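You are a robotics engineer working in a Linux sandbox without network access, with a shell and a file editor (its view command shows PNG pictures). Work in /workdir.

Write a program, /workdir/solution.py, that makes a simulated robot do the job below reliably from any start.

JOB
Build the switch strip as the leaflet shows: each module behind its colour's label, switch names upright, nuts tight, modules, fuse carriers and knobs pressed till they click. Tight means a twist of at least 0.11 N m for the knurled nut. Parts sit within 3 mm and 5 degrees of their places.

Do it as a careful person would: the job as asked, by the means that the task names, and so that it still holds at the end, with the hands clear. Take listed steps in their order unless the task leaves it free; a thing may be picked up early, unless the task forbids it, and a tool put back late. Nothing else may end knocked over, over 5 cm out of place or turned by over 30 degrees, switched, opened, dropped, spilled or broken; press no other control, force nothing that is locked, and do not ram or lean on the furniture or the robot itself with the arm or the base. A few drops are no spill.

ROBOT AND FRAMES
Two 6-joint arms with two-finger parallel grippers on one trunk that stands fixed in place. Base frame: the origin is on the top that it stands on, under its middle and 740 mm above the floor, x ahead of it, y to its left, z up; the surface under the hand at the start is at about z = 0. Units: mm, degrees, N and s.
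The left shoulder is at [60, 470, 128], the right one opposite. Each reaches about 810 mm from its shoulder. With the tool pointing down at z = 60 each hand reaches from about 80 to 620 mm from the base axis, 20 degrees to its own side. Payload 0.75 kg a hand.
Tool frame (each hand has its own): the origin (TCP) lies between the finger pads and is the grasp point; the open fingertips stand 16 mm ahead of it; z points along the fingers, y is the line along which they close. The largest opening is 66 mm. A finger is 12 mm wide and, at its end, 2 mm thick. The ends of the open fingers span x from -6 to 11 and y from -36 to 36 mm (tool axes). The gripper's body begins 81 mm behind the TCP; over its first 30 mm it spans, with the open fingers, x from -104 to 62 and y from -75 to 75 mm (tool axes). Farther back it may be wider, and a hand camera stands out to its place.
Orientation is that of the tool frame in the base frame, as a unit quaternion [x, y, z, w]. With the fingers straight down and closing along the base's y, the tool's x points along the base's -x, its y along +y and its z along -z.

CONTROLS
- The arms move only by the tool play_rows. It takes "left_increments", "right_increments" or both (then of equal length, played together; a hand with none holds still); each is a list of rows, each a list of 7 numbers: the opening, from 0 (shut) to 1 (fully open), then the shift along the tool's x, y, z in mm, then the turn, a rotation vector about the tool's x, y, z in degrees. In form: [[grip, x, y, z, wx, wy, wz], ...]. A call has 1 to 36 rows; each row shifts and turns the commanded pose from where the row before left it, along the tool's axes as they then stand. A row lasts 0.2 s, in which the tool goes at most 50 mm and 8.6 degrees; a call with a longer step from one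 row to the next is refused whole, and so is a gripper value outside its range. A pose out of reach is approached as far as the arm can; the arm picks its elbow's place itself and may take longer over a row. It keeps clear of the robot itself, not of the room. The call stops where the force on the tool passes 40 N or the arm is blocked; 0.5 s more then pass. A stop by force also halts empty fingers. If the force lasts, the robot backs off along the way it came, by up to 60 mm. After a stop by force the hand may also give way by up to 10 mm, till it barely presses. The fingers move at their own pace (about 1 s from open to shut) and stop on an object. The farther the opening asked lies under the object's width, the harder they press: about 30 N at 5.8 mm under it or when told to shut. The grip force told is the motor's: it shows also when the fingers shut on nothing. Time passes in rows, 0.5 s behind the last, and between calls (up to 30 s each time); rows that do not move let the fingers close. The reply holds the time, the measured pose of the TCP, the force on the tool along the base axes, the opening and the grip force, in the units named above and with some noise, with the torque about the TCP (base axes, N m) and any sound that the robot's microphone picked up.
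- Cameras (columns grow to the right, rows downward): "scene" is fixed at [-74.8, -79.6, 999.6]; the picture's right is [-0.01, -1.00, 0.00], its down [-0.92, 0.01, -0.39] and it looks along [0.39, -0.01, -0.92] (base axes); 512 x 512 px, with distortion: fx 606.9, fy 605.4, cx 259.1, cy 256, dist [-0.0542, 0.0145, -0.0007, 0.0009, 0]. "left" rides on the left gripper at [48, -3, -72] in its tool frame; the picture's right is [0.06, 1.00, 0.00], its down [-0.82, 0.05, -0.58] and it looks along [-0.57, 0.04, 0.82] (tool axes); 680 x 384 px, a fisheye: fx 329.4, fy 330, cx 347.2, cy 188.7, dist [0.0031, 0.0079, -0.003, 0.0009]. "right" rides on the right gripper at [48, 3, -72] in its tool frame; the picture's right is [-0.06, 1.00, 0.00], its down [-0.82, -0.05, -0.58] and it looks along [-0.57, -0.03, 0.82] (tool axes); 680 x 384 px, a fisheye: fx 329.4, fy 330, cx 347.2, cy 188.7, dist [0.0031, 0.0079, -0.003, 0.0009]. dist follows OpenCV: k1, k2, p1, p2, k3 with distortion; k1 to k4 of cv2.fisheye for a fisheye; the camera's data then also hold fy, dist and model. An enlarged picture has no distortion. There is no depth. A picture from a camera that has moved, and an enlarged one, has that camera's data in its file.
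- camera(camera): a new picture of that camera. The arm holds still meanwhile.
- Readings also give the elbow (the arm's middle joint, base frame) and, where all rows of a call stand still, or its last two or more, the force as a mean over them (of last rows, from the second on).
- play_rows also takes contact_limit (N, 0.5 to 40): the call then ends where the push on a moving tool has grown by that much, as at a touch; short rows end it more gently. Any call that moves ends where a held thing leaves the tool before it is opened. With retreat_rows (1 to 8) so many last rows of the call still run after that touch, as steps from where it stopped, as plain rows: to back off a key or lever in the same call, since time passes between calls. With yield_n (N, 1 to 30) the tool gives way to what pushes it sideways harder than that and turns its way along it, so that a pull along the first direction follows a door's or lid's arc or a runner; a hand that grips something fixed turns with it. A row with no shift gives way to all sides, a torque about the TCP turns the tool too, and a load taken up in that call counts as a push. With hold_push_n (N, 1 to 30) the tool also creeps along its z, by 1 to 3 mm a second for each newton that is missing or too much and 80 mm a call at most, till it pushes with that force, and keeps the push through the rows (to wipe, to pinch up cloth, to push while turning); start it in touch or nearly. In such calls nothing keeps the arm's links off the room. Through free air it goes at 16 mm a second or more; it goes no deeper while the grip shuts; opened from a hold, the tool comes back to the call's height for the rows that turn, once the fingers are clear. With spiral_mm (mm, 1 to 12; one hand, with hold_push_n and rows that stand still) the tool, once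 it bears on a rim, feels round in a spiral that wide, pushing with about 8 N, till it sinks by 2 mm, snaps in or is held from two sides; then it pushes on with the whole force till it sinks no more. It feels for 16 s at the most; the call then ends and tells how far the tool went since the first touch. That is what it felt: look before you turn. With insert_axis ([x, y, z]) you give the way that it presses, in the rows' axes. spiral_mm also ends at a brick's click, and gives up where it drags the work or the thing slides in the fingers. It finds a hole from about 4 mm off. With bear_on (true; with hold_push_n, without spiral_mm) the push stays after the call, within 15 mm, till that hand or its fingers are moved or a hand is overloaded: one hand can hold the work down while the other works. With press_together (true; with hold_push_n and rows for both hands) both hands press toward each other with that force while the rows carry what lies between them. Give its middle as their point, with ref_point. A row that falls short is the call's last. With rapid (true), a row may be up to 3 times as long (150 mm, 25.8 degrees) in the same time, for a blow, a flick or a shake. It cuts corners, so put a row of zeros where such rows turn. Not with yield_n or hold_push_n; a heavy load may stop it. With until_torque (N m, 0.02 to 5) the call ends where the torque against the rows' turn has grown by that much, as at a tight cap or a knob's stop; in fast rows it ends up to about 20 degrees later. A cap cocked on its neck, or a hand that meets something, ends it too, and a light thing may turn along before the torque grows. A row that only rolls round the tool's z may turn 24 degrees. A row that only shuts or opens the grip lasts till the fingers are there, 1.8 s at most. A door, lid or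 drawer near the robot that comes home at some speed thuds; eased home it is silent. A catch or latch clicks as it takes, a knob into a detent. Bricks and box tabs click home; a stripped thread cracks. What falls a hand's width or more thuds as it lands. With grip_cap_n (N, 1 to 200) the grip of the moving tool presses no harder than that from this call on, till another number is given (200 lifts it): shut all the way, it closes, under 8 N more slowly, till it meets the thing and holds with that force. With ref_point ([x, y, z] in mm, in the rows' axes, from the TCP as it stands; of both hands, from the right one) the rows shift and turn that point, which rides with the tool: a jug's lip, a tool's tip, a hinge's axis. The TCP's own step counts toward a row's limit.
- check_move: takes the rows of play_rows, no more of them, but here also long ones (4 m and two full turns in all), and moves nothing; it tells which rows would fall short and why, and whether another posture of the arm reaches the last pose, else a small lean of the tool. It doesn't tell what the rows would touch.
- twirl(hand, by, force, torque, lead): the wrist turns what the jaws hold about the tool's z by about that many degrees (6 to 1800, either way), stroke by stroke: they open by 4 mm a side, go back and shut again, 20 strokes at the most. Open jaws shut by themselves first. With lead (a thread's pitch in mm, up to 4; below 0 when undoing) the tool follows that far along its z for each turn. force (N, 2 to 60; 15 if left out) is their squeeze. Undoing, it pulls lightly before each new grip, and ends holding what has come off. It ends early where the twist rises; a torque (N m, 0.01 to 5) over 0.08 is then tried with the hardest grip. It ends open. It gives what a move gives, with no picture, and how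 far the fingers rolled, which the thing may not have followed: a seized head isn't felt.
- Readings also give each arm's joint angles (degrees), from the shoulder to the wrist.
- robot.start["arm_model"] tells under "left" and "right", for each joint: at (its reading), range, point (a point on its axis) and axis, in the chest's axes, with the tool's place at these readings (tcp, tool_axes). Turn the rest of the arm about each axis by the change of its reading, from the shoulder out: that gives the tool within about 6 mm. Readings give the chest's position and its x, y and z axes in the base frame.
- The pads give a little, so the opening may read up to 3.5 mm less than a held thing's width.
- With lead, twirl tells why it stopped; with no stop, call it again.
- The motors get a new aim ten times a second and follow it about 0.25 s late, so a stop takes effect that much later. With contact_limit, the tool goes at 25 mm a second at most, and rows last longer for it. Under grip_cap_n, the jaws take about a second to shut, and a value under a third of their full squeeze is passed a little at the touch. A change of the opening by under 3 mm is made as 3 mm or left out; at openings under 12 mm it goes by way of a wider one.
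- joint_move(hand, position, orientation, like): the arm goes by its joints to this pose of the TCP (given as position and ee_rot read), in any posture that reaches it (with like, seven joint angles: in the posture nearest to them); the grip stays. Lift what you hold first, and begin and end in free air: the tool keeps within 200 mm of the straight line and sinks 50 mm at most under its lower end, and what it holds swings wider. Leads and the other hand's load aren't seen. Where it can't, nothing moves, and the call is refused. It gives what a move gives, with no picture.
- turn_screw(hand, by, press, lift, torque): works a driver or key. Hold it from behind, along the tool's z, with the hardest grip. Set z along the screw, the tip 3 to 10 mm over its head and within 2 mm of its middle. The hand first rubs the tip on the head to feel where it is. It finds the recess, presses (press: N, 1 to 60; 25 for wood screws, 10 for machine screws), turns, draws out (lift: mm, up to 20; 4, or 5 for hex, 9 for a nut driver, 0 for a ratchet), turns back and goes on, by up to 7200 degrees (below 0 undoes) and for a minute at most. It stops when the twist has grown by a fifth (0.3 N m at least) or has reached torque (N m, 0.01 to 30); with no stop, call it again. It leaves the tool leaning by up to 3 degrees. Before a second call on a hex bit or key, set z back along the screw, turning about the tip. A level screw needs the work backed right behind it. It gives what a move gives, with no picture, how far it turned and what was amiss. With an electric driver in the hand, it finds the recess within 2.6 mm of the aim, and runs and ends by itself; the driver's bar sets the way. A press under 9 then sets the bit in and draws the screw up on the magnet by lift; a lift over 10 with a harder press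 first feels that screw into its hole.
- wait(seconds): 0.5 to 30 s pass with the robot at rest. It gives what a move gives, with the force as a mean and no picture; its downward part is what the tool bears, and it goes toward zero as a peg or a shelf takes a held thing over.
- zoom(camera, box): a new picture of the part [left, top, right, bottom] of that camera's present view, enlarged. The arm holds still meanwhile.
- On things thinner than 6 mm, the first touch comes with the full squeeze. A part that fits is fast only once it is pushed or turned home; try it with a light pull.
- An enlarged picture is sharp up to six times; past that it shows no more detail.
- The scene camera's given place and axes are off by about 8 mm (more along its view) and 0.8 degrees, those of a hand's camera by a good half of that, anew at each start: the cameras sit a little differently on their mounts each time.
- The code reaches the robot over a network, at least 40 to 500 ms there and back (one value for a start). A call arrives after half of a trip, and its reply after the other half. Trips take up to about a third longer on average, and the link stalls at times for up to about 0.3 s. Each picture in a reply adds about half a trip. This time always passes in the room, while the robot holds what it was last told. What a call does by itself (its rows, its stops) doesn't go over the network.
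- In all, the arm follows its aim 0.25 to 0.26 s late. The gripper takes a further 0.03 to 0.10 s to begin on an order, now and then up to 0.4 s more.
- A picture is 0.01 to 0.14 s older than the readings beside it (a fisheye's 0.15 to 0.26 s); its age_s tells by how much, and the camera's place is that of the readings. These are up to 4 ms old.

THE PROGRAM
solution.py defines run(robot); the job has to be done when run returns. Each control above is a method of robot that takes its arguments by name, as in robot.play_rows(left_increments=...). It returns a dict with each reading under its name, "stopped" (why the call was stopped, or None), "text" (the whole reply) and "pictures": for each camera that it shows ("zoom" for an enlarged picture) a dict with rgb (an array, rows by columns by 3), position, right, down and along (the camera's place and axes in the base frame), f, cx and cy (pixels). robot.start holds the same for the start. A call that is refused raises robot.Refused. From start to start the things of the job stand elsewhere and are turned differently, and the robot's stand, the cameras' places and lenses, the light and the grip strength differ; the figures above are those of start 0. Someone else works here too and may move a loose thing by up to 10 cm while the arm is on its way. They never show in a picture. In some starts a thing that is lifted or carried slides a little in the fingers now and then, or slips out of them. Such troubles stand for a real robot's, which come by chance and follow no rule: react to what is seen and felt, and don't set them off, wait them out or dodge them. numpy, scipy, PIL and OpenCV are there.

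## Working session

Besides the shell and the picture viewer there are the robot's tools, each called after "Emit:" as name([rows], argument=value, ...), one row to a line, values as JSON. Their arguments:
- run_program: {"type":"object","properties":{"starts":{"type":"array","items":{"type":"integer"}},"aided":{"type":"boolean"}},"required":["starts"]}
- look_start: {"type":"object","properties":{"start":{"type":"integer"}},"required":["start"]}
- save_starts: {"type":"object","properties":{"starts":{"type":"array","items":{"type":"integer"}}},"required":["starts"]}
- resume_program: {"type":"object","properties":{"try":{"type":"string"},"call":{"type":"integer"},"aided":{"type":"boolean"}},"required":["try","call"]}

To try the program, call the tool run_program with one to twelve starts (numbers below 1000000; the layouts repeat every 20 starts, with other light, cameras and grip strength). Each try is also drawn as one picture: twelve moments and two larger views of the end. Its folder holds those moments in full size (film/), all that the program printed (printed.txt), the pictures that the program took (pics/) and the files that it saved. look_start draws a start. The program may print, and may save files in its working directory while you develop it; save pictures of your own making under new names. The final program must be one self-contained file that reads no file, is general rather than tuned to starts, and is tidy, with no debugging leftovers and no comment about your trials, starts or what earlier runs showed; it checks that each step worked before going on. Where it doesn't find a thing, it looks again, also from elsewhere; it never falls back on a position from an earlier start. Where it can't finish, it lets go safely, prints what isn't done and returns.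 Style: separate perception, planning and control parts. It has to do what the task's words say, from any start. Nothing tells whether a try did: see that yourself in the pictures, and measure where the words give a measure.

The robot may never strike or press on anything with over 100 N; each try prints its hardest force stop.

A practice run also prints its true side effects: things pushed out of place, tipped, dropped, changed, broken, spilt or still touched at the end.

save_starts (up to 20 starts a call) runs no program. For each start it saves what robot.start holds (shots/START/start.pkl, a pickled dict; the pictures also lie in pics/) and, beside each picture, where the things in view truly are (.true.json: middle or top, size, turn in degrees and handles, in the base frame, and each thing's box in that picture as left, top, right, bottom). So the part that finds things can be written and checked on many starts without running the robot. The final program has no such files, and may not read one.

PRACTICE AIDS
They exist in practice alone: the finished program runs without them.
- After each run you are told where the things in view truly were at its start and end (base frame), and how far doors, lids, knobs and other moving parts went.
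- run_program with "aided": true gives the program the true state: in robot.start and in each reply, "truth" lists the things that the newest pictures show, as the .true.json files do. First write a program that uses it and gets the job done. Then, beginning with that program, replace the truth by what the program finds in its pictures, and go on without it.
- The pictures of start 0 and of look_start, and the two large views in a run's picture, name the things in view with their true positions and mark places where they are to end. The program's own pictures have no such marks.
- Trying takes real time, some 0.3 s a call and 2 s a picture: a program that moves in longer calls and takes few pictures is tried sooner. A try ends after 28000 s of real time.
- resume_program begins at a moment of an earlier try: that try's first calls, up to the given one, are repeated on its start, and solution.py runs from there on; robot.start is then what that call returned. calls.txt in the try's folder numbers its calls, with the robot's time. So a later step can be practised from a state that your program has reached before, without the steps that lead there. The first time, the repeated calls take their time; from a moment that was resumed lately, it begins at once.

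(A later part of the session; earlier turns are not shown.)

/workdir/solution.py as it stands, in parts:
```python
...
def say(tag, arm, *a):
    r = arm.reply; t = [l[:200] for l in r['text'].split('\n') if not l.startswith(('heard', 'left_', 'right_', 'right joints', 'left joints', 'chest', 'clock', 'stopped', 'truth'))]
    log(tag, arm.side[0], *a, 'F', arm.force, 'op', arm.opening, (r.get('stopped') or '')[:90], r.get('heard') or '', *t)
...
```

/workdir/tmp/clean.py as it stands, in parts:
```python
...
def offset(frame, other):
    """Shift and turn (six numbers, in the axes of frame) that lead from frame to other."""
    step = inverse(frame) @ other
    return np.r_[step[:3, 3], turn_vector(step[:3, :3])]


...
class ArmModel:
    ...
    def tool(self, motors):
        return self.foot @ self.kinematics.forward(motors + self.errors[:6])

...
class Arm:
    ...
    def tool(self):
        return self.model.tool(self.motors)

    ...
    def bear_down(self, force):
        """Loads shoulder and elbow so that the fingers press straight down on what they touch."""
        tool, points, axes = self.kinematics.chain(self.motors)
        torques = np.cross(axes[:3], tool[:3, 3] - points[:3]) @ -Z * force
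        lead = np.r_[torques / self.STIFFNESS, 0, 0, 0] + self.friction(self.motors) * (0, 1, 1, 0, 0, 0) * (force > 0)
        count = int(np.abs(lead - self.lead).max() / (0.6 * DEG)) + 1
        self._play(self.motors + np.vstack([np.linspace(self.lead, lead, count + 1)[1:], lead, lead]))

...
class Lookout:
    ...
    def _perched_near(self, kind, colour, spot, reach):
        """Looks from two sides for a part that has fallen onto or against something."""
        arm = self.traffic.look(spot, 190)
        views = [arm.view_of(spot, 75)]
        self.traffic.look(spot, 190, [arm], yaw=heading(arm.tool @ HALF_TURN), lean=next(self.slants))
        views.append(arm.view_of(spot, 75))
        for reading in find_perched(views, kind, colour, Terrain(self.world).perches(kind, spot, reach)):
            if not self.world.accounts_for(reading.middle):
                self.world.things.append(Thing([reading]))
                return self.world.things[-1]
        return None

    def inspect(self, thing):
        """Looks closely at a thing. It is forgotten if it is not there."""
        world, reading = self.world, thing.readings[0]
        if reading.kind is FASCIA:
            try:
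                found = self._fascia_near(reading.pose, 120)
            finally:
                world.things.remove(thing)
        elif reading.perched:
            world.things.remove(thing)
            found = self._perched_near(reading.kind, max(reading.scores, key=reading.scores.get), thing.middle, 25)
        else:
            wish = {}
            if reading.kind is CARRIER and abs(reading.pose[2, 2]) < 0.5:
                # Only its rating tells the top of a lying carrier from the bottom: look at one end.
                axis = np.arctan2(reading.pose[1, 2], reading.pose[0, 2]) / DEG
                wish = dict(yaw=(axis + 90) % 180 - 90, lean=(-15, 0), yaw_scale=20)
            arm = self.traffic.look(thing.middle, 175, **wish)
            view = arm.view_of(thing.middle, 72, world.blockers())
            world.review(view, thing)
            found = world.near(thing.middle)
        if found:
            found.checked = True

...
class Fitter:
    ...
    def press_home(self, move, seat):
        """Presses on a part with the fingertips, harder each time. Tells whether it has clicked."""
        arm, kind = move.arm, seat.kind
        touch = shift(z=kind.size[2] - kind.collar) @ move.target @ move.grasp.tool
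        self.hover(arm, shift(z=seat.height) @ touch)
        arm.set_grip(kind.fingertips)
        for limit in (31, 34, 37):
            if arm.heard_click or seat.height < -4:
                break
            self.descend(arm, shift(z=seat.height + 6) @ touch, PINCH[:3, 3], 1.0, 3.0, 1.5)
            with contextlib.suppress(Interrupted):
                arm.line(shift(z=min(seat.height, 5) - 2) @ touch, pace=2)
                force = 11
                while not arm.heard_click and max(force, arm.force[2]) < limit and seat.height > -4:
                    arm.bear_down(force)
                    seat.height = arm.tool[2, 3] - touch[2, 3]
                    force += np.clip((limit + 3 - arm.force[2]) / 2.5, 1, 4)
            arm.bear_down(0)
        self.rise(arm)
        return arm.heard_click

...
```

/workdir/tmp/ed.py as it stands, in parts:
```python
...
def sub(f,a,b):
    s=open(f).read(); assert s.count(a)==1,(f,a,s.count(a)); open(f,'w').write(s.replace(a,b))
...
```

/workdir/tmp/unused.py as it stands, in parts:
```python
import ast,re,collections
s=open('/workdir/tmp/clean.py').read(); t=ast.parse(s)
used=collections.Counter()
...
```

```bash
cd /workdir && cat tmp/ed.py && cat final.py && cat src/dev.py
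```

```text
K,P,D_,E_,C,G,DEV=['/workdir/src/'+n for n in('b_kit.py','c_perception.py','d_arm.py','e_plan.py','f_control.py','g_job.py','dev.py')]
def sub(f,a,b):
    s=open(f).read(); assert s.count(a)==1,(f,a,s.count(a)); open(f,'w').write(s.replace(a,b))
def span(f,a,b,new):
    """replace from the start of a up to the start of b"""
    s=open(f).read(); assert s.count(a)==1,(f,a,s.count(a)); i=s.index(a); j=s.index(b,i+1) if b else len(s); open(f,'w').write(s[:i]+new+s[j:])
"""dev tool: writes the clean solution.py from src"""
import glob, re, sys
out = []
for f in sorted(glob.glob('/workdir/src/[a-g]_*.py')):
    text = open(f).read().rstrip('\n') + '\n'
    lines = [l for l in text.split('\n') if not re.match(r'\s+(note|say|trace|log|checkpoint|restore)\(', l)]
    out.append('\n'.join(lines).replace('[:LAST_STEP]', ''))
text = '\n\n'.join(out)
dest = sys.argv[1] if len(sys.argv) > 1 else '/workdir/solution.py'
open(dest, 'w').write(text)
compile(text, dest, 'exec')
for n, l in enumerate(text.split('\n'), 1):
    if len(l) > 120: print('long', n, len(l), l.strip()[:60])
    if re.search(r'truth|\bU\b|LAST_STEP|pickle|open\(', l): print('dev?', n, l.strip()[:80])
print(len(text.split('\n')), 'lines')


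# ---- development logging
import pickle, time, traceback, os
np.set_printoptions(precision=1, suppress=True, linewidth=170)
U = np.array([1, 1, 1, DEG, DEG, DEG])
LOG, NOTES, TEXT = [], [], []
RESUME = open('/workdir/resume.txt').read().split() if os.path.exists('/workdir/resume.txt') else None
LAST_STEP = int(RESUME[2]) if RESUME and len(RESUME) > 2 else 6
BASE = int(RESUME[1]) if RESUME else 0
class Logged:
    def __init__(self, robot):
        self._r = robot; self.start = robot.start; self.Refused = robot.Refused
        if RESUME:
            self.start = {**pickle.load(open(f'/workdir/runs/{RESUME[0]}/log.pkl', 'rb'))[0][0][2], **{k: v for k, v in robot.start.items() if k not in ('pictures', 'arm_model')}}
            self.first = pickle.load(open(f'/workdir/runs/{RESUME[0]}/log.pkl', 'rb'))[0][0][2]
        LOG.append(('start', None, self.first if RESUME else robot.start))
    def __getattr__(self, name):
        f = getattr(self._r, name)
        def call(**kw):
            try:
                r = f(**kw)
            except self.Refused as e:
                LOG.append((name, kw, dict(refused=str(e)))); raise
            lite = dict(r); lite['pictures'] = {c: {k: v for k, v in p.items() if k != 'rgb'} for c, p in r['pictures'].items()}
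            LOG.append((name, kw, lite))
            return r
        return call
def note(*a): NOTES.append((len(LOG) - 1,) + a)
def log(*a): TEXT.append(f'{BASE + len(LOG) - 1:4d} ' + ' '.join(map(str, a)))
def say(tag, arm, *a):
    r = arm.reply; t = [l[:200] for l in r['text'].split('\n') if not l.startswith(('heard', 'left_', 'right_', 'right joints', 'left joints', 'chest', 'clock', 'stopped', 'truth'))]
    log(tag, arm.side[0], *a, 'F', arm.force, 'op', arm.opening, (r.get('stopped') or '')[:90], r.get('heard') or '', *t)
def trace(tag, view, kind, place, *a):
    log(tag, *a); note(tag, kind.name, view.camera, place)
    im = np.clip(view.image, 0, 255).astype(np.uint8)[:, :, ::-1].copy()
    for p in view.edge_points(kind.shape, inverse(view.camera) @ place)[1]: cv2.circle(im, (int(p[0] * 16), int(p[1] * 16)), 16, (255, 0, 255), -1, cv2.LINE_AA, 4)
    cv2.imwrite(f'o{BASE + len(LOG) - 1:04d}_{tag}.jpg', im)
KINDS = {k.name: k for k in SMALL_KINDS + (FASCIA,)}
def checkpoint(job):
    w = job.world
    note('state', BASE + len(LOG) - 1, dict(strip=w.strip, leaflet=w.leaflet, filled=[(s.height, s.fast) for s in w.seats], out=[a.side for a in job.traffic.out],
         things=[[(r.kind.name, r.pose, r.support, r.scores, r.perched) for r in t.readings] for t in w.things],
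         arms={a.side: (a.model.errors.copy(), a.model.stated_mount, a.white, a.lead.copy(), a.grip) for a in job.traffic.arms}))
    log('checkpoint')
def load_state(job, s):
    w = job.world; w.strip, w.leaflet = s['strip'], s['leaflet']
    job.steps = leaflet_steps(dict(zip(LEAFLET_COLOURS, POCKETS))); w.seats = sum(job.steps, [])
    for seat, f in zip(w.seats, s['filled']): seat.height, seat.fast = f if isinstance(f, tuple) else (0.0 if f else None, f)
    w.things = [Thing([Reading(KINDS[r[0]], *r[1:]) for r in t]) for t in s['things']]
    job.traffic.out = {a for a in job.traffic.arms if a.side in s['out']}
    for a in job.traffic.arms: a.model.errors, a.model.stated_mount, a.white, a.lead, a.grip = s['arms'][a.side]
def restore(job):
    if RESUME:
        load_state(job, [n[3] for n in pickle.load(open(f'/workdir/runs/{RESUME[0]}/log.pkl', 'rb'))[1] if n[1] == 'state' and n[2] <= BASE][-1])
_survey = Job.survey
Job.survey = lambda self: self.steps or _survey(self)
_run = run
def run(robot):
    t = time.process_time()
    try:
        _run(Logged(robot))
    except Exception:
        print(traceback.format_exc()[-700:])
    pickle.dump((LOG, NOTES), open('log.pkl', 'wb'))
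    open('text.txt', 'w').write('\n'.join(TEXT) + '\n')
    print('cpu %.0f' % (time.process_time() - t))
```

```bash
cd /workdir && cat src/a_geometry.py src/b_kit.py
```

```text
"""Builds the switch strip that the leaflet shows.

Each arm is first calibrated against the screwed-down frame. The hand cameras then find the parts by
matching solid models to the pictures, and every part goes through the same cycle: look, turn it upright
or pass it to the other arm if need be, grip, line up by sight, press home, check.

Sections: geometry, the kit, perception, the arm's model, planning, control, the job.
Units are mm, N and radians; a pose is a 4 x 4 matrix in the base frame unless its name says otherwise.
"""
import contextlib
import copy
import itertools
from dataclasses import dataclass, field

import cv2
import numpy as np
from scipy.optimize import linear_sum_assignment
from scipy.spatial import ConvexHull
from scipy.spatial.transform import Rotation


class Interrupted(Exception):
    """A step cannot go on as planned; the job looks again and retries."""


# ======================================================================================================
# Geometry
# ======================================================================================================

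DEG = np.pi / 180
MM_AND_DEG = np.array([1, 1, 1, DEG, DEG, DEG])
X, Y, Z = np.eye(3)
DOWN = np.diag([-1.0, 1.0, -1.0])


def turn(vector):
    """Rotation matrix of a rotation vector, or a stack of them."""
    return Rotation.from_rotvec(vector).as_matrix()


def turn_vector(rotation):
    return Rotation.from_matrix(rotation).as_rotvec()


def about(axis, degrees):
    return turn(np.multiply.outer(degrees, axis) * DEG)


def pose(rotation=np.eye(3), position=(0, 0, 0)):
    rotation, position = np.asarray(rotation), np.asarray(position)
    result = np.zeros(np.broadcast_shapes(rotation.shape[:-2], position.shape[:-1]) + (4, 4))
    result[..., :3, :3], result[..., :3, 3], result[..., 3, 3] = rotation, position, 1
    return result


def shift(x=0.0, y=0.0, z=0.0):
    return pose(position=(x, y, z))


def inverse(frame):
    return pose(frame[:3, :3].T, -frame[:3, :3].T @ frame[:3, 3])


HALF_TURN = pose(about(Z, 180))


def upright(frame):
    return frame[2, 2] > 0.9


def apply(frame, points):
    return np.asarray(points) @ np.swapaxes(frame[..., :3, :3], -1, -2) + (
        frame[:3, 3] if frame.ndim == 2 else frame[..., None, :3, 3])


def offset(frame, other):
    """Shift and turn (six numbers, in the axes of frame) that lead from frame to other."""
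    step = inverse(frame) @ other
    return np.r_[step[:3, 3], turn_vector(step[:3, :3])]


def nudge(frame, step):
    return frame @ pose(turn(step[3:]), step[:3])


def between(start, end, count):
    """Poses at even steps on the straight way from start (left out) to end."""
    share = np.arange(1, count + 1)[:, None] / count
    swing = turn_vector(end[:3, :3] @ start[:3, :3].T)
    return pose(turn(share * swing) @ start[:3, :3], start[:3, 3] + share * (end[:3, 3] - start[:3, 3]))


def heading(frame):
    """Direction of the frame's x axis seen from above, in degrees."""
    return np.arctan2(frame[1, 0], frame[0, 0]) / DEG


def norm(vectors):
    return np.linalg.norm(vectors, axis=-1)


def block(width, length, bottom, top, x=0.0, y=0.0):
    return np.array([[x + i * width / 2, y + j * length / 2, z]
                     for i in (-1, 1) for j in (-1, 1) for z in (bottom, top)])


def rings(*levels, sides=24):
    """Corners of a body of revolution given as (radius, height) pairs."""
    angle = np.arange(sides) * 2 * np.pi / sides
    return np.vstack([np.c_[r * np.cos(angle), r * np.sin(angle), np.full(sides, z)] for r, z in levels])


class Solid:
    """A convex body, less some convex hollows that do not overlap each other."""

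    def __init__(self, corners, hollows=(), crease=50):
        self.corners = np.array(corners, float)
        self.hollows = list(hollows)
        hull = ConvexHull(self.corners)
        normals = hull.equations[:, :3]
        self.planes = np.unique(hull.equations.round(6), axis=0)
        self.edges = []
        for face, (triangle, neighbours) in enumerate(zip(hull.simplices, hull.neighbors)):
            for k, other in enumerate(neighbours):
                flatness = normals[face] @ normals[other]
                if face < other and flatness < 1 - 1e-6:
                    a, b = self.corners[np.delete(triangle, k)]
                    self.edges.append((a, b, normals[face], normals[other], flatness < np.cos(crease * DEG)))
        self.ends = np.array([edge[:2] for edge in self.edges])

    def placed(self, frame):
        """The solid, without its hollows, carried to a pose."""
        moved = copy.copy(self)
        moved.corners, moved.ends, moved.hollows = apply(frame, self.corners), apply(frame, self.ends), []
        moved.planes = self.planes @ inverse(frame)
        return moved

    def grown(self, margin):
        """The solid with its corners pushed outward along each axis."""
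        return Solid(self.corners + margin * np.sign(self.corners - self.corners.mean(0)))

    def span(self, eye, rays):
        slope = rays @ self.planes[:, :3].T
        slope = np.where(np.abs(slope) < 1e-9, 1e-9, slope)
        reach = -(self.planes[:, :3] @ eye + self.planes[:, 3]) / slope
        return np.where(slope < 0, reach, -np.inf).max(1), np.where(slope > 0, reach, np.inf).min(1)

    def crossed(self, eye, rays):
        """Share of each ray from the eye that runs through material."""
        near, far = self.span(eye, rays)
        near, far = np.maximum(near, 0), np.minimum(far, 1)
        share = np.maximum(far - near, 0)
        if share.any():
            for hollow in self.hollows:
                first, last = hollow.span(eye, rays)
                share -= np.maximum(np.minimum(far, last) - np.maximum(near, first), 0)
        return share


def skin(corners, spacing):
    """Points strewn over the surface of the convex body with these corners."""
    points = []
    for triangle in corners[ConvexHull(corners).simplices]:
        count = int(norm(triangle - np.roll(triangle, 1, 0)).max() / spacing) + 1
        shares = np.array([(i, j, count - i - j) for i in range(count + 1) for j in range(count + 1 - i)])
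        points.append(shares @ triangle / count)
    points = np.vstack(points)
    return np.vstack([corners, points[np.unique((points / spacing).round(), axis=0, return_index=True)[1]]])


class Shape:
    """Solids with points strewn along those of their edges that a picture can show."""

    def __init__(self, solids, spacing=1.5, shows=None, markings=()):
        self.solids, self.spacing = solids, spacing
        self.corners = np.vstack([solid.corners for solid in solids])
        self.low, self.high = self.corners.min(0), self.corners.max(0)
        bodies = solids + [hollow for solid in solids for hollow in solid.hollows] + list(markings)
        samples = []
        for a, b, left, right, crease in (edge for body in bodies for edge in body.edges):
            count = max(1, round(norm(b - a) / spacing))
            for share in (np.arange(count) + 0.5) / count:
                point = a + (b - a) * share
                if shows is None or shows(point):
                    samples.append((point, (b - a) / norm(b - a), left, right, crease))
        self.points, self.tangents, self.left, self.right, self.crease = map(np.array, zip(*samples))

    def hides(self, eye, points):
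        rays = points - eye
        least = 0.15 / norm(rays)
        return np.any([solid.crossed(eye, rays) > least for solid in self.solids], axis=0)

    def seen_from(self, eye):
        """Indices of the points that lie on a visible crease or outline."""
        sight = eye - self.points
        outline = ((sight * self.left).sum(1) > 0) != ((sight * self.right).sum(1) > 0)
        index = np.flatnonzero(self.crease | outline)
        return index[~self.hides(eye, self.points[index])]


# ======================================================================================================
# The kit
# ======================================================================================================

POCKETS = (-130, -84, -56, -28, 0, 28, 56, 84, 130)
LEAFLET_COLOURS = ("black", "red", "yellow", "orange", "white", "brown", "blue", "green", "teal")
FRAME_TOP, POCKET_FLOOR = 30.0, 8.0
THREAD_PITCH, THREAD_LENGTH = 0.75, 4.7
NUT_TWIST = 0.135   # N m, with a margin over the 0.11 that counts as tight


def frame_shape():
    pockets = [Solid(block(24.6, 40.6, POCKET_FLOOR, FRAME_TOP, x)) for x in POCKETS]
    contacts = [Solid(block(12, 4, POCKET_FLOOR, POCKET_FLOOR + 0.15, x, y)) for x in POCKETS for y in (-11, 11)]
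    return Shape([Solid(block(304, 56, 0, FRAME_TOP), pockets)], 3.0, markings=contacts,
                 shows=lambda p: p[2] > FRAME_TOP - 0.01 or abs(p[2] - POCKET_FLOOR - 0.15) < 0.01)


def fascia_shape():
    windows = [Solid(block(18.6, 30.6, 10, 13, x)) for x in POCKETS[1:-1]]
    holes = [Solid(block(10.8, 10.8, 10, 13, x)) for x in (POCKETS[0], POCKETS[-1])]
    return Shape([Solid(block(304, 56, 0, 13), windows + holes + [Solid(block(298, 50, 0, 10))])], 3.0,
                 shows=lambda p: p[2] > 12.99)


def chamfered(width, length, height, chamfer):
    return Solid(np.r_[block(width, length, 1.2 * chamfer, height),
                       block(width - 2 * chamfer, length - 2 * chamfer, 0, 0)])


def wall_probes(width, length, z):
    """Points with outward normals on the four walls of a block."""
    shares = (-0.3, -0.1, 0.1, 0.3)
    return ([(side * width / 2, share * length, z, side, 0, 0) for side in (-1, 1) for share in shares]
            + [(share * width, side * length / 2, z, 0, side, 0) for side in (-1, 1) for share in shares])


def top_probes(xs, ys, z):
    return [(x, y, z, 0, 0, 1) for x in xs for y in ys]


class Kind:
    """A sort of part, standing upright on its origin. All sorts look the same after a half turn about z.

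    size is that of the body, which the fingers grip: at the height `collar` to fit it, at `waist` to move it.
    fingertips is the opening with which they press on its top.
    paint lists points (with normals) that show the part's own colour, casing those that are always white.
    """

    def __init__(self, name, size, shape, collar, waist, colours=(), paint=(), casing=(),
                 is_round=False, flat_top=True, fingertips=12.0):
        self.name, self.size, self.shape = name, np.array(size, float), shape
        self.collar, self.waist, self.fingertips = collar, waist, fingertips
        self.colours, self.is_round = colours, is_round
        self.paint, self.casing = (np.array(probes, float).reshape(-1, 6) for probes in (paint, casing))
        self.rests = [np.eye(3), about(Y, 90)] + [about(X, 90)] * (not is_round) + [about(Y, 180)] * flat_top
        self.hull = Solid(shape.corners)
        self.crown = Shape(shape.solids, shape.spacing, shows=lambda p: p[2] > size[2] - 0.7)
        self.skin = skin(shape.corners[ConvexHull(shape.corners).vertices], 9)

    def middle(self, frame):
        return apply(frame, Z * self.size[2] / 2)

    def resting(self, rotation):
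        """The part's pose when it lies turned like that with the middle of its body over the origin."""
        centred = pose(rotation) @ shift(z=-self.size[2] / 2)
        return shift(z=-apply(centred, self.shape.corners)[:, 2].min()) @ centred

    def fallen(self, frame):
        """The part's pose when it has come down from another onto the table, on the side that was lowest."""
        axis = np.abs(frame[2, :3]).argmax()
        righting = Rotation.align_vectors([Z], [frame[:3, axis] * np.sign(frame[2, axis])])[0].as_matrix()
        return shift(*self.middle(frame)[:2]) @ self.resting(righting @ frame[:3, :3])


def module(name, colours, tops, paint, casing=wall_probes(23.7, 39.7, 12) + wall_probes(23.7, 39.7, 24), **more):
    shape = Shape([chamfered(23.7, 39.7, 31.85, 1.3), *tops])
    return Kind(name, (24, 40, 32), shape, 25, 21, colours, paint, casing, fingertips=33.5, **more)


FRAME = frame_shape()
LEAFLET = Shape([Solid([(x, y, z) for x in (-210, 210) for y, z in ((0, 0), (130, 267), (230, 0))])], 4.0,
                shows=lambda p: p[1] < 100)
BEZEL, BEZEL_WALLS = block(17.7, 29.7, 31.85, 35.85), wall_probes(17.7, 29.7, 34.3)
BEZEL_PAINT = BEZEL_WALLS + top_probes((-7.4, 7.4), (-12, -8, 8, 12), 35.85)
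SWITCH = module("switch", ("red", "yellow", "blue", "green"), [Solid(BEZEL), Solid(block(14.5, 26.2, 35.85, 39.2))],
                BEZEL_WALLS + wall_probes(14.5, 26.2, 37) + top_probes((-5, 0, 5), (-11, -2, 2, 11), 39.2))
LAMP = module("pilot lamp", ("white",), [Solid(BEZEL), Solid(rings((6, 35.85), (6, 38.2), (3.6, 40.6)))],
              BEZEL_PAINT, flat_top=False)
HOLDER = module("fuse holder", ("orange", "brown"), [Solid(BEZEL, [Solid(block(11.6, 23.6, 32.2, 35.85))])],
                BEZEL_PAINT)
DIMMER = module("dimmer", ("black", "teal"), [Solid(rings((5, 31.85), (5, 45))), Solid(rings((3, 45), (3, 58.7)))],
                wall_probes(23.7, 39.7, 16) + top_probes((-8, 8), (-16, -10, 10, 16), 31.85), (), flat_top=False)
CARRIER = Kind("fuse carrier", (11, 23, 27.5), Shape([chamfered(10.8, 22.8, 27.4, 0.9)], 1.0), 21, 19,
               ("orange", "brown"), wall_probes(10.8, 22.8, 14) + top_probes((-3, 0, 3), (-9, -7, 7, 9), 27.4)
               + [(x, y, 0, 0, 0, -1) for x in (-2, 2) for y in (-7, -3, 3, 7)])
NUT = Kind("nut", (22.4, 22.4, 10),
           Shape([Solid(rings((11.2, 0), (11.2, 10)), [Solid(rings((5.4, 0), (5.4, 10)))])], 1.0), 3.5, 4.5,
           ("steel",), top_probes((-6, 6), (-6, 6), 10), is_round=True, flat_top=False)
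KNOB = Kind("knob", (26.8, 26.8, 18),
            Shape([Solid(rings((13.4, 0), (13.4, 17), (12, 18), sides=36), crease=25)], 2.0,
                  shows=lambda p: abs(p[2] - 17) > 0.01), 7, 9,
            ("brass",), top_probes((-6, 0, 6), (-6, 0, 6), 18), is_round=True)
FASCIA = Kind("fascia", (304, 56, 13), fascia_shape(), 4, 4, ("brass",), top_probes(POCKETS, (-24, 24), 13))
SMALL_KINDS = (SWITCH, LAMP, HOLDER, DIMMER, CARRIER, NUT, KNOB)

# Hue (degrees), chroma and greyness of each colour in linear light, with the table top as bright as 1.
PALETTE = {"red": (1, 1.5, 0.2), "orange": (13, 1.37, 0.25), "brown": (16, 0.53, 0.2), "yellow": (37, 1.4, 0.3),
           "green": (134, 0.76, 0.25), "teal": (187, 0.75, 0.13), "blue": (228, 1.35, 0.22),
           "black": (225, 0.03, 0.11), "white": (40, 0.15, 1.7), "steel": (220, 0.1, 1.6), "brass": (38, 1.25, 0.9)}
FRAME_TINT = np.array([0.91, 1.0, 1.13])


@dataclass(eq=False)
class Seat:
    """The place of one part on the strip, and the stages of its way in as heights above that place."""
    kind: Kind
    colour: str
    x: float
    z: float
    clear: float            # above this it touches nothing
    entry: float            # here it meets the rim of its close fit
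    lodged: float           # below this it is in, and may be let go
    height: float = None    # where the part is, once it is in
    fast: bool = False      # whether it has clicked or is tight

    @property
    def filled(self):
        return self.height is not None

    @property
    def place(self):
        return shift(self.x, 0, self.z)

    def __str__(self):
        return f"{self.colour} {self.kind.name} at {self.x:+.0f} mm"


def leaflet_steps(pocket_of):
    """The seats, grouped by the leaflet's steps. pocket_of tells where each colour's label is."""
    def seats(kinds, *heights, colours=None):
        return [Seat(kind, kind.colours[0] if colours else colour, pocket_of[colour], *heights)
                for kind in kinds for colour in colours or kind.colours]

    in_pocket = POCKET_FLOOR, 22, 22, 16
    return [seats([SWITCH], *in_pocket), seats([LAMP, HOLDER], *in_pocket), seats([DIMMER], *in_pocket),
            [Seat(FASCIA, "brass", 0, FRAME_TOP, 29, 13, 2)],
            seats([CARRIER], 27.5, 16.5, 16.5, 11.5) + seats([NUT], 44.5, 22.5, 6.5, 6.5, colours=DIMMER.colours),
            seats([KNOB], 57, 10, 10, 6.5, colours=DIMMER.colours)]


# The fingers touch only along the edge of their tips; PINCH is the middle between these edges.
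PINCH = shift(3.5, 0, 15.8)


def finger(side, opening, margin=0.0):
    """The two convex pieces of the finger on the tool's +y or -y side."""
    def section(z, x_low, x_high, inner, outer):
        return [(x, side * (opening / 2 + y), z) for x in (x_low - margin, x_high + margin)
                for y in (inner - margin, outer + margin)]
    waist = section(-20, -14.5, 15.5, 3.5, 18)
    return [Solid(section(15.8 + margin, -1.5, 8.5, 0, 1.5) + waist),
            Solid(waist + section(-35, -20, 24, 4, 42) + section(-81, -36, 24, 4, 42))]
```

```bash
cd /workdir && cp -r src tmp/src_051 && cat > tmp/e_a.py <<'EOF'
import sys; sys.path.insert(0,'/workdir/tmp')
from ed import *
sub(C, """            found = self._perched_near(reading.kind, max(reading.scores, key=reading.scores.get), thing.middle, 25)
""", """            sought = reading.kind, max(reading.scores, key=reading.scores.get), thing.middle, 25
            found = self._perched_near(*sought) or self._perched_near(*sought)
""")
sub(C, '''        """Looks from two sides for a part that has fallen onto or against something."""''',
 '''        """Looks for a part that has fallen onto or against something: from above, and at a new slant each time."""''')
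sub(C, """                force = 11
                while not arm.heard_click and max(force, arm.force[2]) < limit and seat.height > -4:
                    arm.bear_down(force)
                    say(f'bear{force:.0f}', arm, offset(touch, arm.tool) / U)
                    seat.height = arm.tool[2, 3] - touch[2, 3]
""", """                force, home = 11, arm.heard_click
                while not home and max(force, arm.force[2]) < limit and seat.height > -4:
                    # The click may come a little short of the stop; one more push then takes the part there.
                    home = arm.heard_click
                    arm.bear_down(force)
                    say(f'bear{force:.0f}', arm, offset(touch, arm.tool) / U)
                    seat.height = arm.tool[2, 3] - touch[2, 3]
                    home |= arm.heard_click and seat.height < 1
""")
EOF
python3 tmp/e_a.py && python3 final.py && python3 final.py tmp/clean.py && python3 tmp/unused.py; sed -n '/def press_home/,/return arm.heard_click/p' solution.py; python3 -m pyflakes solution.py 2>&1 | head
```

```text
2370 lines
2370 lines
def run 2364
    def press_home(self, move, seat):
        """Presses on a part with the fingertips, harder each time. Tells whether it has clicked."""
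        arm, kind = move.arm, seat.kind
        touch = shift(z=kind.size[2] - kind.collar) @ move.target @ move.grasp.tool
        self.hover(arm, shift(z=seat.height) @ touch)
        arm.set_grip(kind.fingertips)
        for limit in (31, 34, 37):
            if arm.heard_click or seat.height < -4:
                break
            self.descend(arm, shift(z=seat.height + 6) @ touch, PINCH[:3, 3], 1.0, 3.0, 1.5)
            with contextlib.suppress(Interrupted):
                arm.line(shift(z=min(seat.height, 5) - 2) @ touch, pace=2)
                force, home = 11, arm.heard_click
                while not home and max(force, arm.force[2]) < limit and seat.height > -4:
                    # The click may come a little short of the stop; one more push then takes the part there.
                    home = arm.heard_click
                    arm.bear_down(force)
                    seat.height = arm.tool[2, 3] - touch[2, 3]
                    home |= arm.heard_click and seat.height < 1
                    force += np.clip((limit + 3 - arm.force[2]) / 2.5, 1, 4)
            arm.bear_down(0)
        self.rise(arm)
        return arm.heard_click
python3.13: No module named pyflakes
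```

```bash
cd /workdir && sed -n 1,330p src/c_perception.py
```

```text
# ======================================================================================================
# Perception
# ======================================================================================================

NEAREST = 10.0
HUE_BOOST = 2.0


def camera_pose(picture):
    axes = np.array([picture["right"], picture["down"], picture["along"]]).T
    return pose(Rotation.from_matrix(axes).as_matrix(), picture["position"])


def grain_of(image, blur):
    """Direction of a picture's edges, as the cosine and sine of twice its angle, spread by blur."""
    gx, gy = cv2.Sobel(image, -1, 1, 0, scale=1 / 8), cv2.Sobel(image, -1, 0, 1, scale=1 / 8)
    xx, yy, xy = (gx * gx).sum(2), (gy * gy).sum(2), (gx * gy).sum(2)
    return cv2.GaussianBlur(np.dstack([xx - yy, 2 * xy]) / (xx + yy + 50)[..., None], (0, 0), blur)


@dataclass
class Match:
    """A shape fitted to a picture."""
    seen: np.ndarray          # its pose in the camera's frame
    support: float = 0.0      # share of its visible edge points that lie on an edge of the picture
    count: int = 0            # number of those points
    information: np.ndarray = field(default_factory=lambda: np.eye(6) * 1e-6)

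    @property
    def merit(self):
        return (self.support - 0.4) * self.count


class View:
    """An enlarged (pinhole) picture, the true pose of its camera and the solids known to be in the way."""

    def __init__(self, picture, camera, blockers=(), white=np.ones(3)):
        self.camera = camera
        self.focal = picture["f"]
        self.centre = np.array([picture["cx"], picture["cy"]]) - 0.5
        rgb = picture["rgb"].astype(np.float32)
        self.image = cv2.GaussianBlur(rgb, (0, 0), 1.0)
        self.linear = cv2.GaussianBlur((rgb / 255) ** 2.2, (0, 0), 1.0)
        self.size = np.array(rgb.shape[1::-1])
        self.blocked = np.zeros(rgb.shape[:2], np.uint8)
        self.tint = white
        self.block(blockers)

    def block(self, solids):
        for solid in solids:
            cv2.fillConvexPoly(self.blocked, self.silhouette(solid).round().astype(np.int32), 1)
        self.white = self.tint * np.median(np.append(self.linear[..., 1][self.blocked == 0], 0.4))
        self._grains = {}

    def pixels(self, points):
        """Picture coordinates of points given in the camera's frame."""
        return self.focal * points[..., :2] / np.maximum(points[..., 2:], 1e-3) + self.centre

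    def on_plane(self, pixels, height):
        """Where the lines of sight through pixels meet the level plane at a height."""
        pixels = np.asarray(pixels, float)
        rays = np.concatenate([(pixels - self.centre) / self.focal, np.ones(pixels.shape[:-1] + (1,))], -1)
        rays = rays @ self.camera[:3, :3].T
        eye = self.camera[:3, 3]
        return eye + rays * (height - eye[2]) / np.minimum(rays[..., 2:], -1e-3)

    @staticmethod
    def sample(image, pixels):
        flat = pixels.reshape(-1, pixels.shape[-2], 2).astype(np.float32)
        values = cv2.remap(image, flat, None, cv2.INTER_LINEAR)
        return values.reshape(pixels.shape[:-1] + image.shape[2:])

    def silhouette(self, solid):
        """Outline in the picture of a solid given in the base frame."""
        ends = apply(inverse(self.camera), solid.ends)
        ends = ends[(ends[..., 2] > NEAREST).any(1)]
        if len(ends) == 0:
            return np.full((1, 2), -1, np.float32)
        way = ends[:, ::-1] - ends
        ends = ends + way * (np.maximum(NEAREST - ends[..., 2:], 0) / np.maximum(way[..., 2:], 1e-9))
        return cv2.convexHull(self.pixels(ends.reshape(-1, 3)).astype(np.float32))[:, 0]

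    def shows(self, points, border=4):
        """Which points (camera frame) lie in the picture and clear of the blockers."""
        pixels = self.pixels(points)
        free = (pixels > border).all(1) & (pixels < self.size - 1 - border).all(1) & (points[:, 2] > NEAREST)
        columns, rows = pixels[free].round().astype(int).T
        free[free] = self.blocked[rows, columns] == 0
        return free

    def footprint(self):
        """Corners of the stretch of table that the picture shows from not too flat an angle."""
        corners = self.on_plane(self.size * np.array([(0, 0), (0, 1), (1, 0), (1, 1)]), 0)[:, :2]
        eye, radius = self.camera[:2, 3], 0.9 * self.camera[2, 3]
        return np.maximum(corners.min(0), eye - radius), np.minimum(corners.max(0), eye + radius)

    def edge_points(self, shape, seen):
        """The shape's visible edge points: their indices, pixels and the edges' normals in the picture."""
        index = shape.seen_from(inverse(seen)[:3, 3])
        index = index[self.shows(apply(seen, shape.points[index]))]
        points = apply(seen, shape.points[index])
        pixels = self.pixels(points)
        along = self.pixels(points + 0.1 * shape.tangents[index] @ seen[:3, :3].T) - pixels
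        broadside = norm(along) > 0.02 * self.focal / points[:, 2]
        along = along[broadside] / norm(along[broadside])[:, None]
        return index[broadside], pixels[broadside], along[:, ::-1] * (-1, 1)

    def _slopes(self, image, pixels, normals, steps):
        line = pixels[:, None] + normals[:, None] * steps[..., None]
        side = normals[:, None, ::-1] * (1.5, -1.5)
        profile = sum(self.sample(image, line + k * side) for k in (-1, 0, 1))
        return norm(profile[:, 2:] - profile[:, :-2]) / 6

    def nearest_edges(self, pixels, normals, reach):
        """Distance along each normal to the likeliest edge within reach, and that edge's strength."""
        def summit(a, b, c):
            return np.clip(0.5 * (a - c) / np.minimum(a - 2 * b + c, -1e-6), -1, 1)

        steps = np.arange(-reach - 2, reach + 3)
        slope = self._slopes(self.image, pixels, normals, steps)
        inner, steps = slope[:, 1:-1], steps[2:-2]
        merit = np.where((inner >= slope[:, :-2]) & (inner > slope[:, 2:]), np.minimum(inner, 12 + 0.1 * inner), 0)
        merit = merit * np.exp(-0.5 * (steps / (0.6 * reach)) ** 2)
        rows, best = np.arange(len(pixels)), merit.argmax(1)
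        distance = steps[best] + summit(*(slope[rows, best + k] for k in range(3)))
        if reach <= 3:
            # A lens blurs light, not pixel values: only in linear light does an edge keep its place.
            fine = self._slopes(self.linear, pixels, normals, distance[:, None] + np.arange(-2, 3))
            distance = distance + summit(*np.log(fine + 1e-6).T)
        return distance, np.where(merit.max(1) > 0, inner[rows, best], 0)

    def fit(self, shape, seen, spread, reaches=(10, 7, 5, 3, 2, 2), prior=None):
        """Draws a shape onto the picture's edges. spread: how far (mm, degrees; along and about the shape's
        axes) it is expected to lie from prior, which is where it starts unless given."""
        prior = seen if prior is None else prior
        stiffness = (spread * MM_AND_DEG) ** -2
        for reach in reaches:
            index, pixels, normals = self.edge_points(shape, seen)
            if len(index) < 12:
                return Match(seen)
            distance, strength = self.nearest_edges(pixels, normals, reach)
            targets, own = pixels + normals * distance[:, None], shape.points[index]
            trust = np.clip((strength - 1.5) / 6, 0, 1)
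            for tolerance in (0.5, 0.3, 0.2):
                points = apply(seen, own)
                misses = ((targets - self.pixels(points)) * normals).sum(1)
                pull = np.c_[normals, -(normals * points[:, :2]).sum(1) / points[:, 2]] * self.focal / points[:, 2:]
                pull = pull @ seen[:3, :3]
                jacobian = np.c_[pull, np.cross(own, pull)]
                weights = trust / (1 + (misses / (reach * tolerance)) ** 2) ** 2 * 4 / reach ** 2
                information = jacobian.T @ (jacobian * weights[:, None])
                gradient = jacobian.T @ (weights * misses) + stiffness * offset(seen, prior)
                seen = nudge(seen, np.linalg.solve(information + np.diag(stiffness), gradient))
        support = (trust * np.exp(-0.5 * (misses / np.maximum(0.9, 0.25 * self.focal / points[:, 2])) ** 2)).mean()
        return Match(seen, float(support), len(index), information + np.eye(6) * 1e-6)

    def grain(self, blur):
        if blur not in self._grains:
            self._grains[blur] = grain_of(self.image, blur) * (self.blocked == 0)[..., None]
        return self._grains[blur]

    def colours(self, shape, seen, probes):
        """Colours, as if lit from above, at those probes (points with normals) of a shape that are in view.

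        A fourth column tells whether a channel is burnt out, which shifts the hue and pales the colour."""
        eye = inverse(seen)[:3, 3]
        sight = eye - probes[:, :3]
        probes = probes[(sight * probes[:, 3:]).sum(1) > 0.3 * norm(sight)]
        probes = probes[~shape.hides(eye, probes[:, :3]) & self.shows(apply(seen, probes[:, :3]))]
        if len(probes) == 0:
            return np.zeros((0, 4))
        light = 0.47 + 0.53 * np.maximum(probes[:, 3:] @ (self.camera @ seen)[2, :3], 0)
        values = self.sample(self.linear, self.pixels(apply(seen, probes[:, :3])))
        return np.c_[values / self.white / light[:, None], values.max(1) > 0.94]

    def scan(self, shape, seen, trials, blur, most=200):
        """How well the edges that the shape shows at pose seen line up with the picture's at each trial."""
        index = shape.seen_from(inverse(seen)[:3, 3])
        index = index[np.linspace(0, len(index) - 1, min(most, len(index))).astype(int)]
        own, tangents = shape.points[index].astype(np.float32), shape.tangents[index].astype(np.float32)
        scores = []
        for first in range(0, len(trials), 2000):
            batch = trials[first:first + 2000].astype(np.float32)
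            points = apply(batch, own)
            along = tangents @ np.swapaxes(batch[:, :3, :3], 1, 2)
            u = along[..., 0] * points[..., 2] - points[..., 0] * along[..., 2]
            v = along[..., 1] * points[..., 2] - points[..., 1] * along[..., 2]
            grain = self.sample(self.grain(blur), self.pixels(points))
            agreement = (grain[..., 0] * (v * v - u * u) - grain[..., 1] * 2 * u * v) / (u * u + v * v + 1e-9)
            scores.append(agreement.mean(1))
        return np.concatenate(scores)


def best_apart(scores, places, count):
    """Indices of the best scores whose places (scaled) lie at least 1 apart."""
    scores, chosen = scores.copy(), []
    while len(chosen) < count and scores.max() > -np.inf:
        chosen.append(scores.argmax())
        scores[norm(places - places[chosen[-1]]) < 1] = -np.inf
    return chosen


def find_long_part(views, shape, xs, ys, headings, spread, tries=12):
    """Searches the table for a long thing whose features repeat. Gives the view that shows it best, and the fit."""
    places = np.array(list(itertools.product(xs, ys, headings)), float)
    trials = pose(about(Z, places[:, 2]), places * (1, 1, 0))
    scores = np.array([view.scan(shape, inverse(view.camera) @ trials[len(trials) // 2],
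                                 inverse(view.camera) @ trials, 3.5, 200 // len(views) + 40) for view in views])
    fits = []
    for k in best_apart(scores.sum(0), places / (10, 10, 5), tries):
        view = views[scores[:, k].argmax()]
        fits.append((view, view.fit(shape, inverse(view.camera) @ trials[k], spread, (12, 10, 8, 5, 3, 2))))
    view, best = max(fits, key=lambda fit: fit[1].merit)
    return view, view.fit(shape, best.seen, spread, (6, 5, 4, 3, 3, 2, 2))


class Outline:
    """The rectangle or circle that the top of a resting body shows, and the kinds that rest like that."""

    PIXEL = 1.25

    def __init__(self, width, length, height, is_round):
        self.height, self.rests, self.stencils = height, [], []
        if is_round:
            angle = np.arange(60) * 6 * DEG
            normals = np.c_[np.cos(angle), np.sin(angle)]
            points = normals * width / 2
        else:
            sides = [(side * width / 2, y, 1, 0) for side in (-1, 1) for y in np.arange(1 - length / 2, length / 2)]
            ends = [(x, side * length / 2, 0, 1) for side in (-1, 1) for x in np.arange(1 - width / 2, width / 2)]
            points, normals = np.hsplit(np.array(sides + ends), 2)
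        self.girth, self.rim = len(points), np.c_[points[::4], np.full(len(points[::4]), height)]
        self.headings = np.arange(0, 1 if is_round else 180, 10)
        half = int(norm(points).max() / self.PIXEL) + 1
        for rotation in about(Z, self.headings)[:, :2, :2]:
            column, row = (np.round(points @ rotation.T / self.PIXEL).astype(int) + half).T
            u, v = rotation @ normals.T
            stencil = np.zeros((2, 2 * half + 1, 2 * half + 1), np.float32)
            np.add.at(stencil, (slice(None), row, column), np.array([u * u - v * v, 2 * u * v]) / len(points))
            self.stencils.append(stencil)

    def peaks(self, view):
        """Scores and level poses of the places where a picture shows this outline."""
        xs, ys = (np.arange(a, b, self.PIXEL) for a, b in zip(*view.footprint()))
        grid = np.stack([*np.meshgrid(xs, ys), np.full((len(ys), len(xs)), self.height)], -1)
        pixels = view.pixels(apply(inverse(view.camera), grid)).astype(np.float32)
        fineness = self.PIXEL * view.focal / (view.camera[2, 3] - self.height)
        image = cv2.GaussianBlur(view.image, (0, 0), max(0.35 * fineness, 0.1))
        # A dark part in the shade differs from the table by little but its hue.
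        image += HUE_BOOST * (image - image.mean(2, keepdims=True))
        grain = grain_of(cv2.remap(image, pixels, None, cv2.INTER_LINEAR, borderMode=cv2.BORDER_REPLICATE), 1.0)
        grain *= view.shows(apply(inverse(view.camera), grid).reshape(-1, 3)).reshape(len(ys), len(xs), 1)
        layers = cv2.split(grain)
        scores = np.array([sum(cv2.filter2D(layer, -1, part) for layer, part in zip(layers, stencil))
                           for stencil in self.stencils])
        best = scores.max(0)
        summits = (best > 0.36) & (best >= cv2.dilate(best, np.ones((5, 5))))
        return [(best[row, column], pose(about(Z, self.headings[scores[:, row, column].argmax()]),
                                         (xs[column], ys[row], 0))) for row, column in np.argwhere(summits)]


def outlines():
    found = {}
    for kind, rotation in ((kind, rotation) for kind in SMALL_KINDS for rotation in kind.rests):
        rest = kind.resting(rotation)
        width, length, depth = np.abs(rotation) @ kind.size
        standing = abs(rotation[2, 2]) > 0.5
        height = apply(rest, Z * kind.size[2] / 2)[2] + (depth / 2 if standing or not kind.is_round else 0)
        if kind.is_round and standing:
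            corners = apply(rest, kind.shape.corners)
            width = length = 2 * norm(corners[corners[:, 2] > height - 0.1, :2]).max()
        key = (round(width), round(length), kind.is_round and standing)
        if key not in found:
            found[key] = Outline(width, length, height, key[2])
        found[key].rests += [(kind, pose(about(Z, half_turn)) @ rest) for half_turn in ((0,) if standing else (0, 180))]
    return list(found.values())


OUTLINES = outlines()
# How far (mm along and degrees about the base's axes) a thing at rest may lie from a guess at its pose.
AT_REST = np.array([(3, 3, 0.4), (0.5, 0.5, 6)])


def colour_misfits(samples, name):
    """How unlike a named colour each sample is: about 1 if it is of that colour, 9 at the most."""
    hue, chroma, grey = PALETTE[name]
    red, green, blue, burnt = samples.T
    hues, greys = np.arctan2(np.sqrt(3) * (green - blue), 2 * red - green - blue) / DEG, samples[:, :3].min(1)
    chromas = np.ptp(samples[:, :3], axis=1)
    hue_spread = 3 + 12 * burnt + 0.6 / np.maximum(np.minimum(chromas, chroma) - 0.15, 1e-3) ** 2
    floor = 0.15 + 0.25 * grey
    misfits = ((((hues - hue + 180) % 360 - 180) / hue_spread) ** 2
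               + (np.log((np.maximum(chromas, 0.8 * chroma * burnt) + floor) / (chroma + floor)) / 0.35) ** 2
               + (np.log((greys + 0.3) / (grey + 0.3)) / 0.45) ** 2)
    return np.minimum(misfits, 9)


def colour_misfit(samples, name):
    """The mean misfit of some samples, drawn toward a middling one if they are few."""
    return (colour_misfits(samples, name).sum() + 2.5) / (len(samples) + 1)


@dataclass(eq=False)
class Reading:
    """One way to read a thing in a picture."""
    kind: Kind
    pose: np.ndarray
    support: float = 1.0
    scores: dict = field(default_factory=dict)    # for each colour: how well the picture bears this reading out
    perched: bool = False                         # whether it may lie on or against something

    @property
    def middle(self):
        return self.kind.middle(self.pose)

    @property
    def solid(self):
        return self.kind.hull.placed(self.pose)

    @property
    def score(self):
        return max(self.scores.values())

    @property
    def credible(self):
        return self.support > 0.45 and self.score > 25


def lettering(view, seen, xs, ys, z):
    """A patch of a part's top as seen from straight above."""
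```

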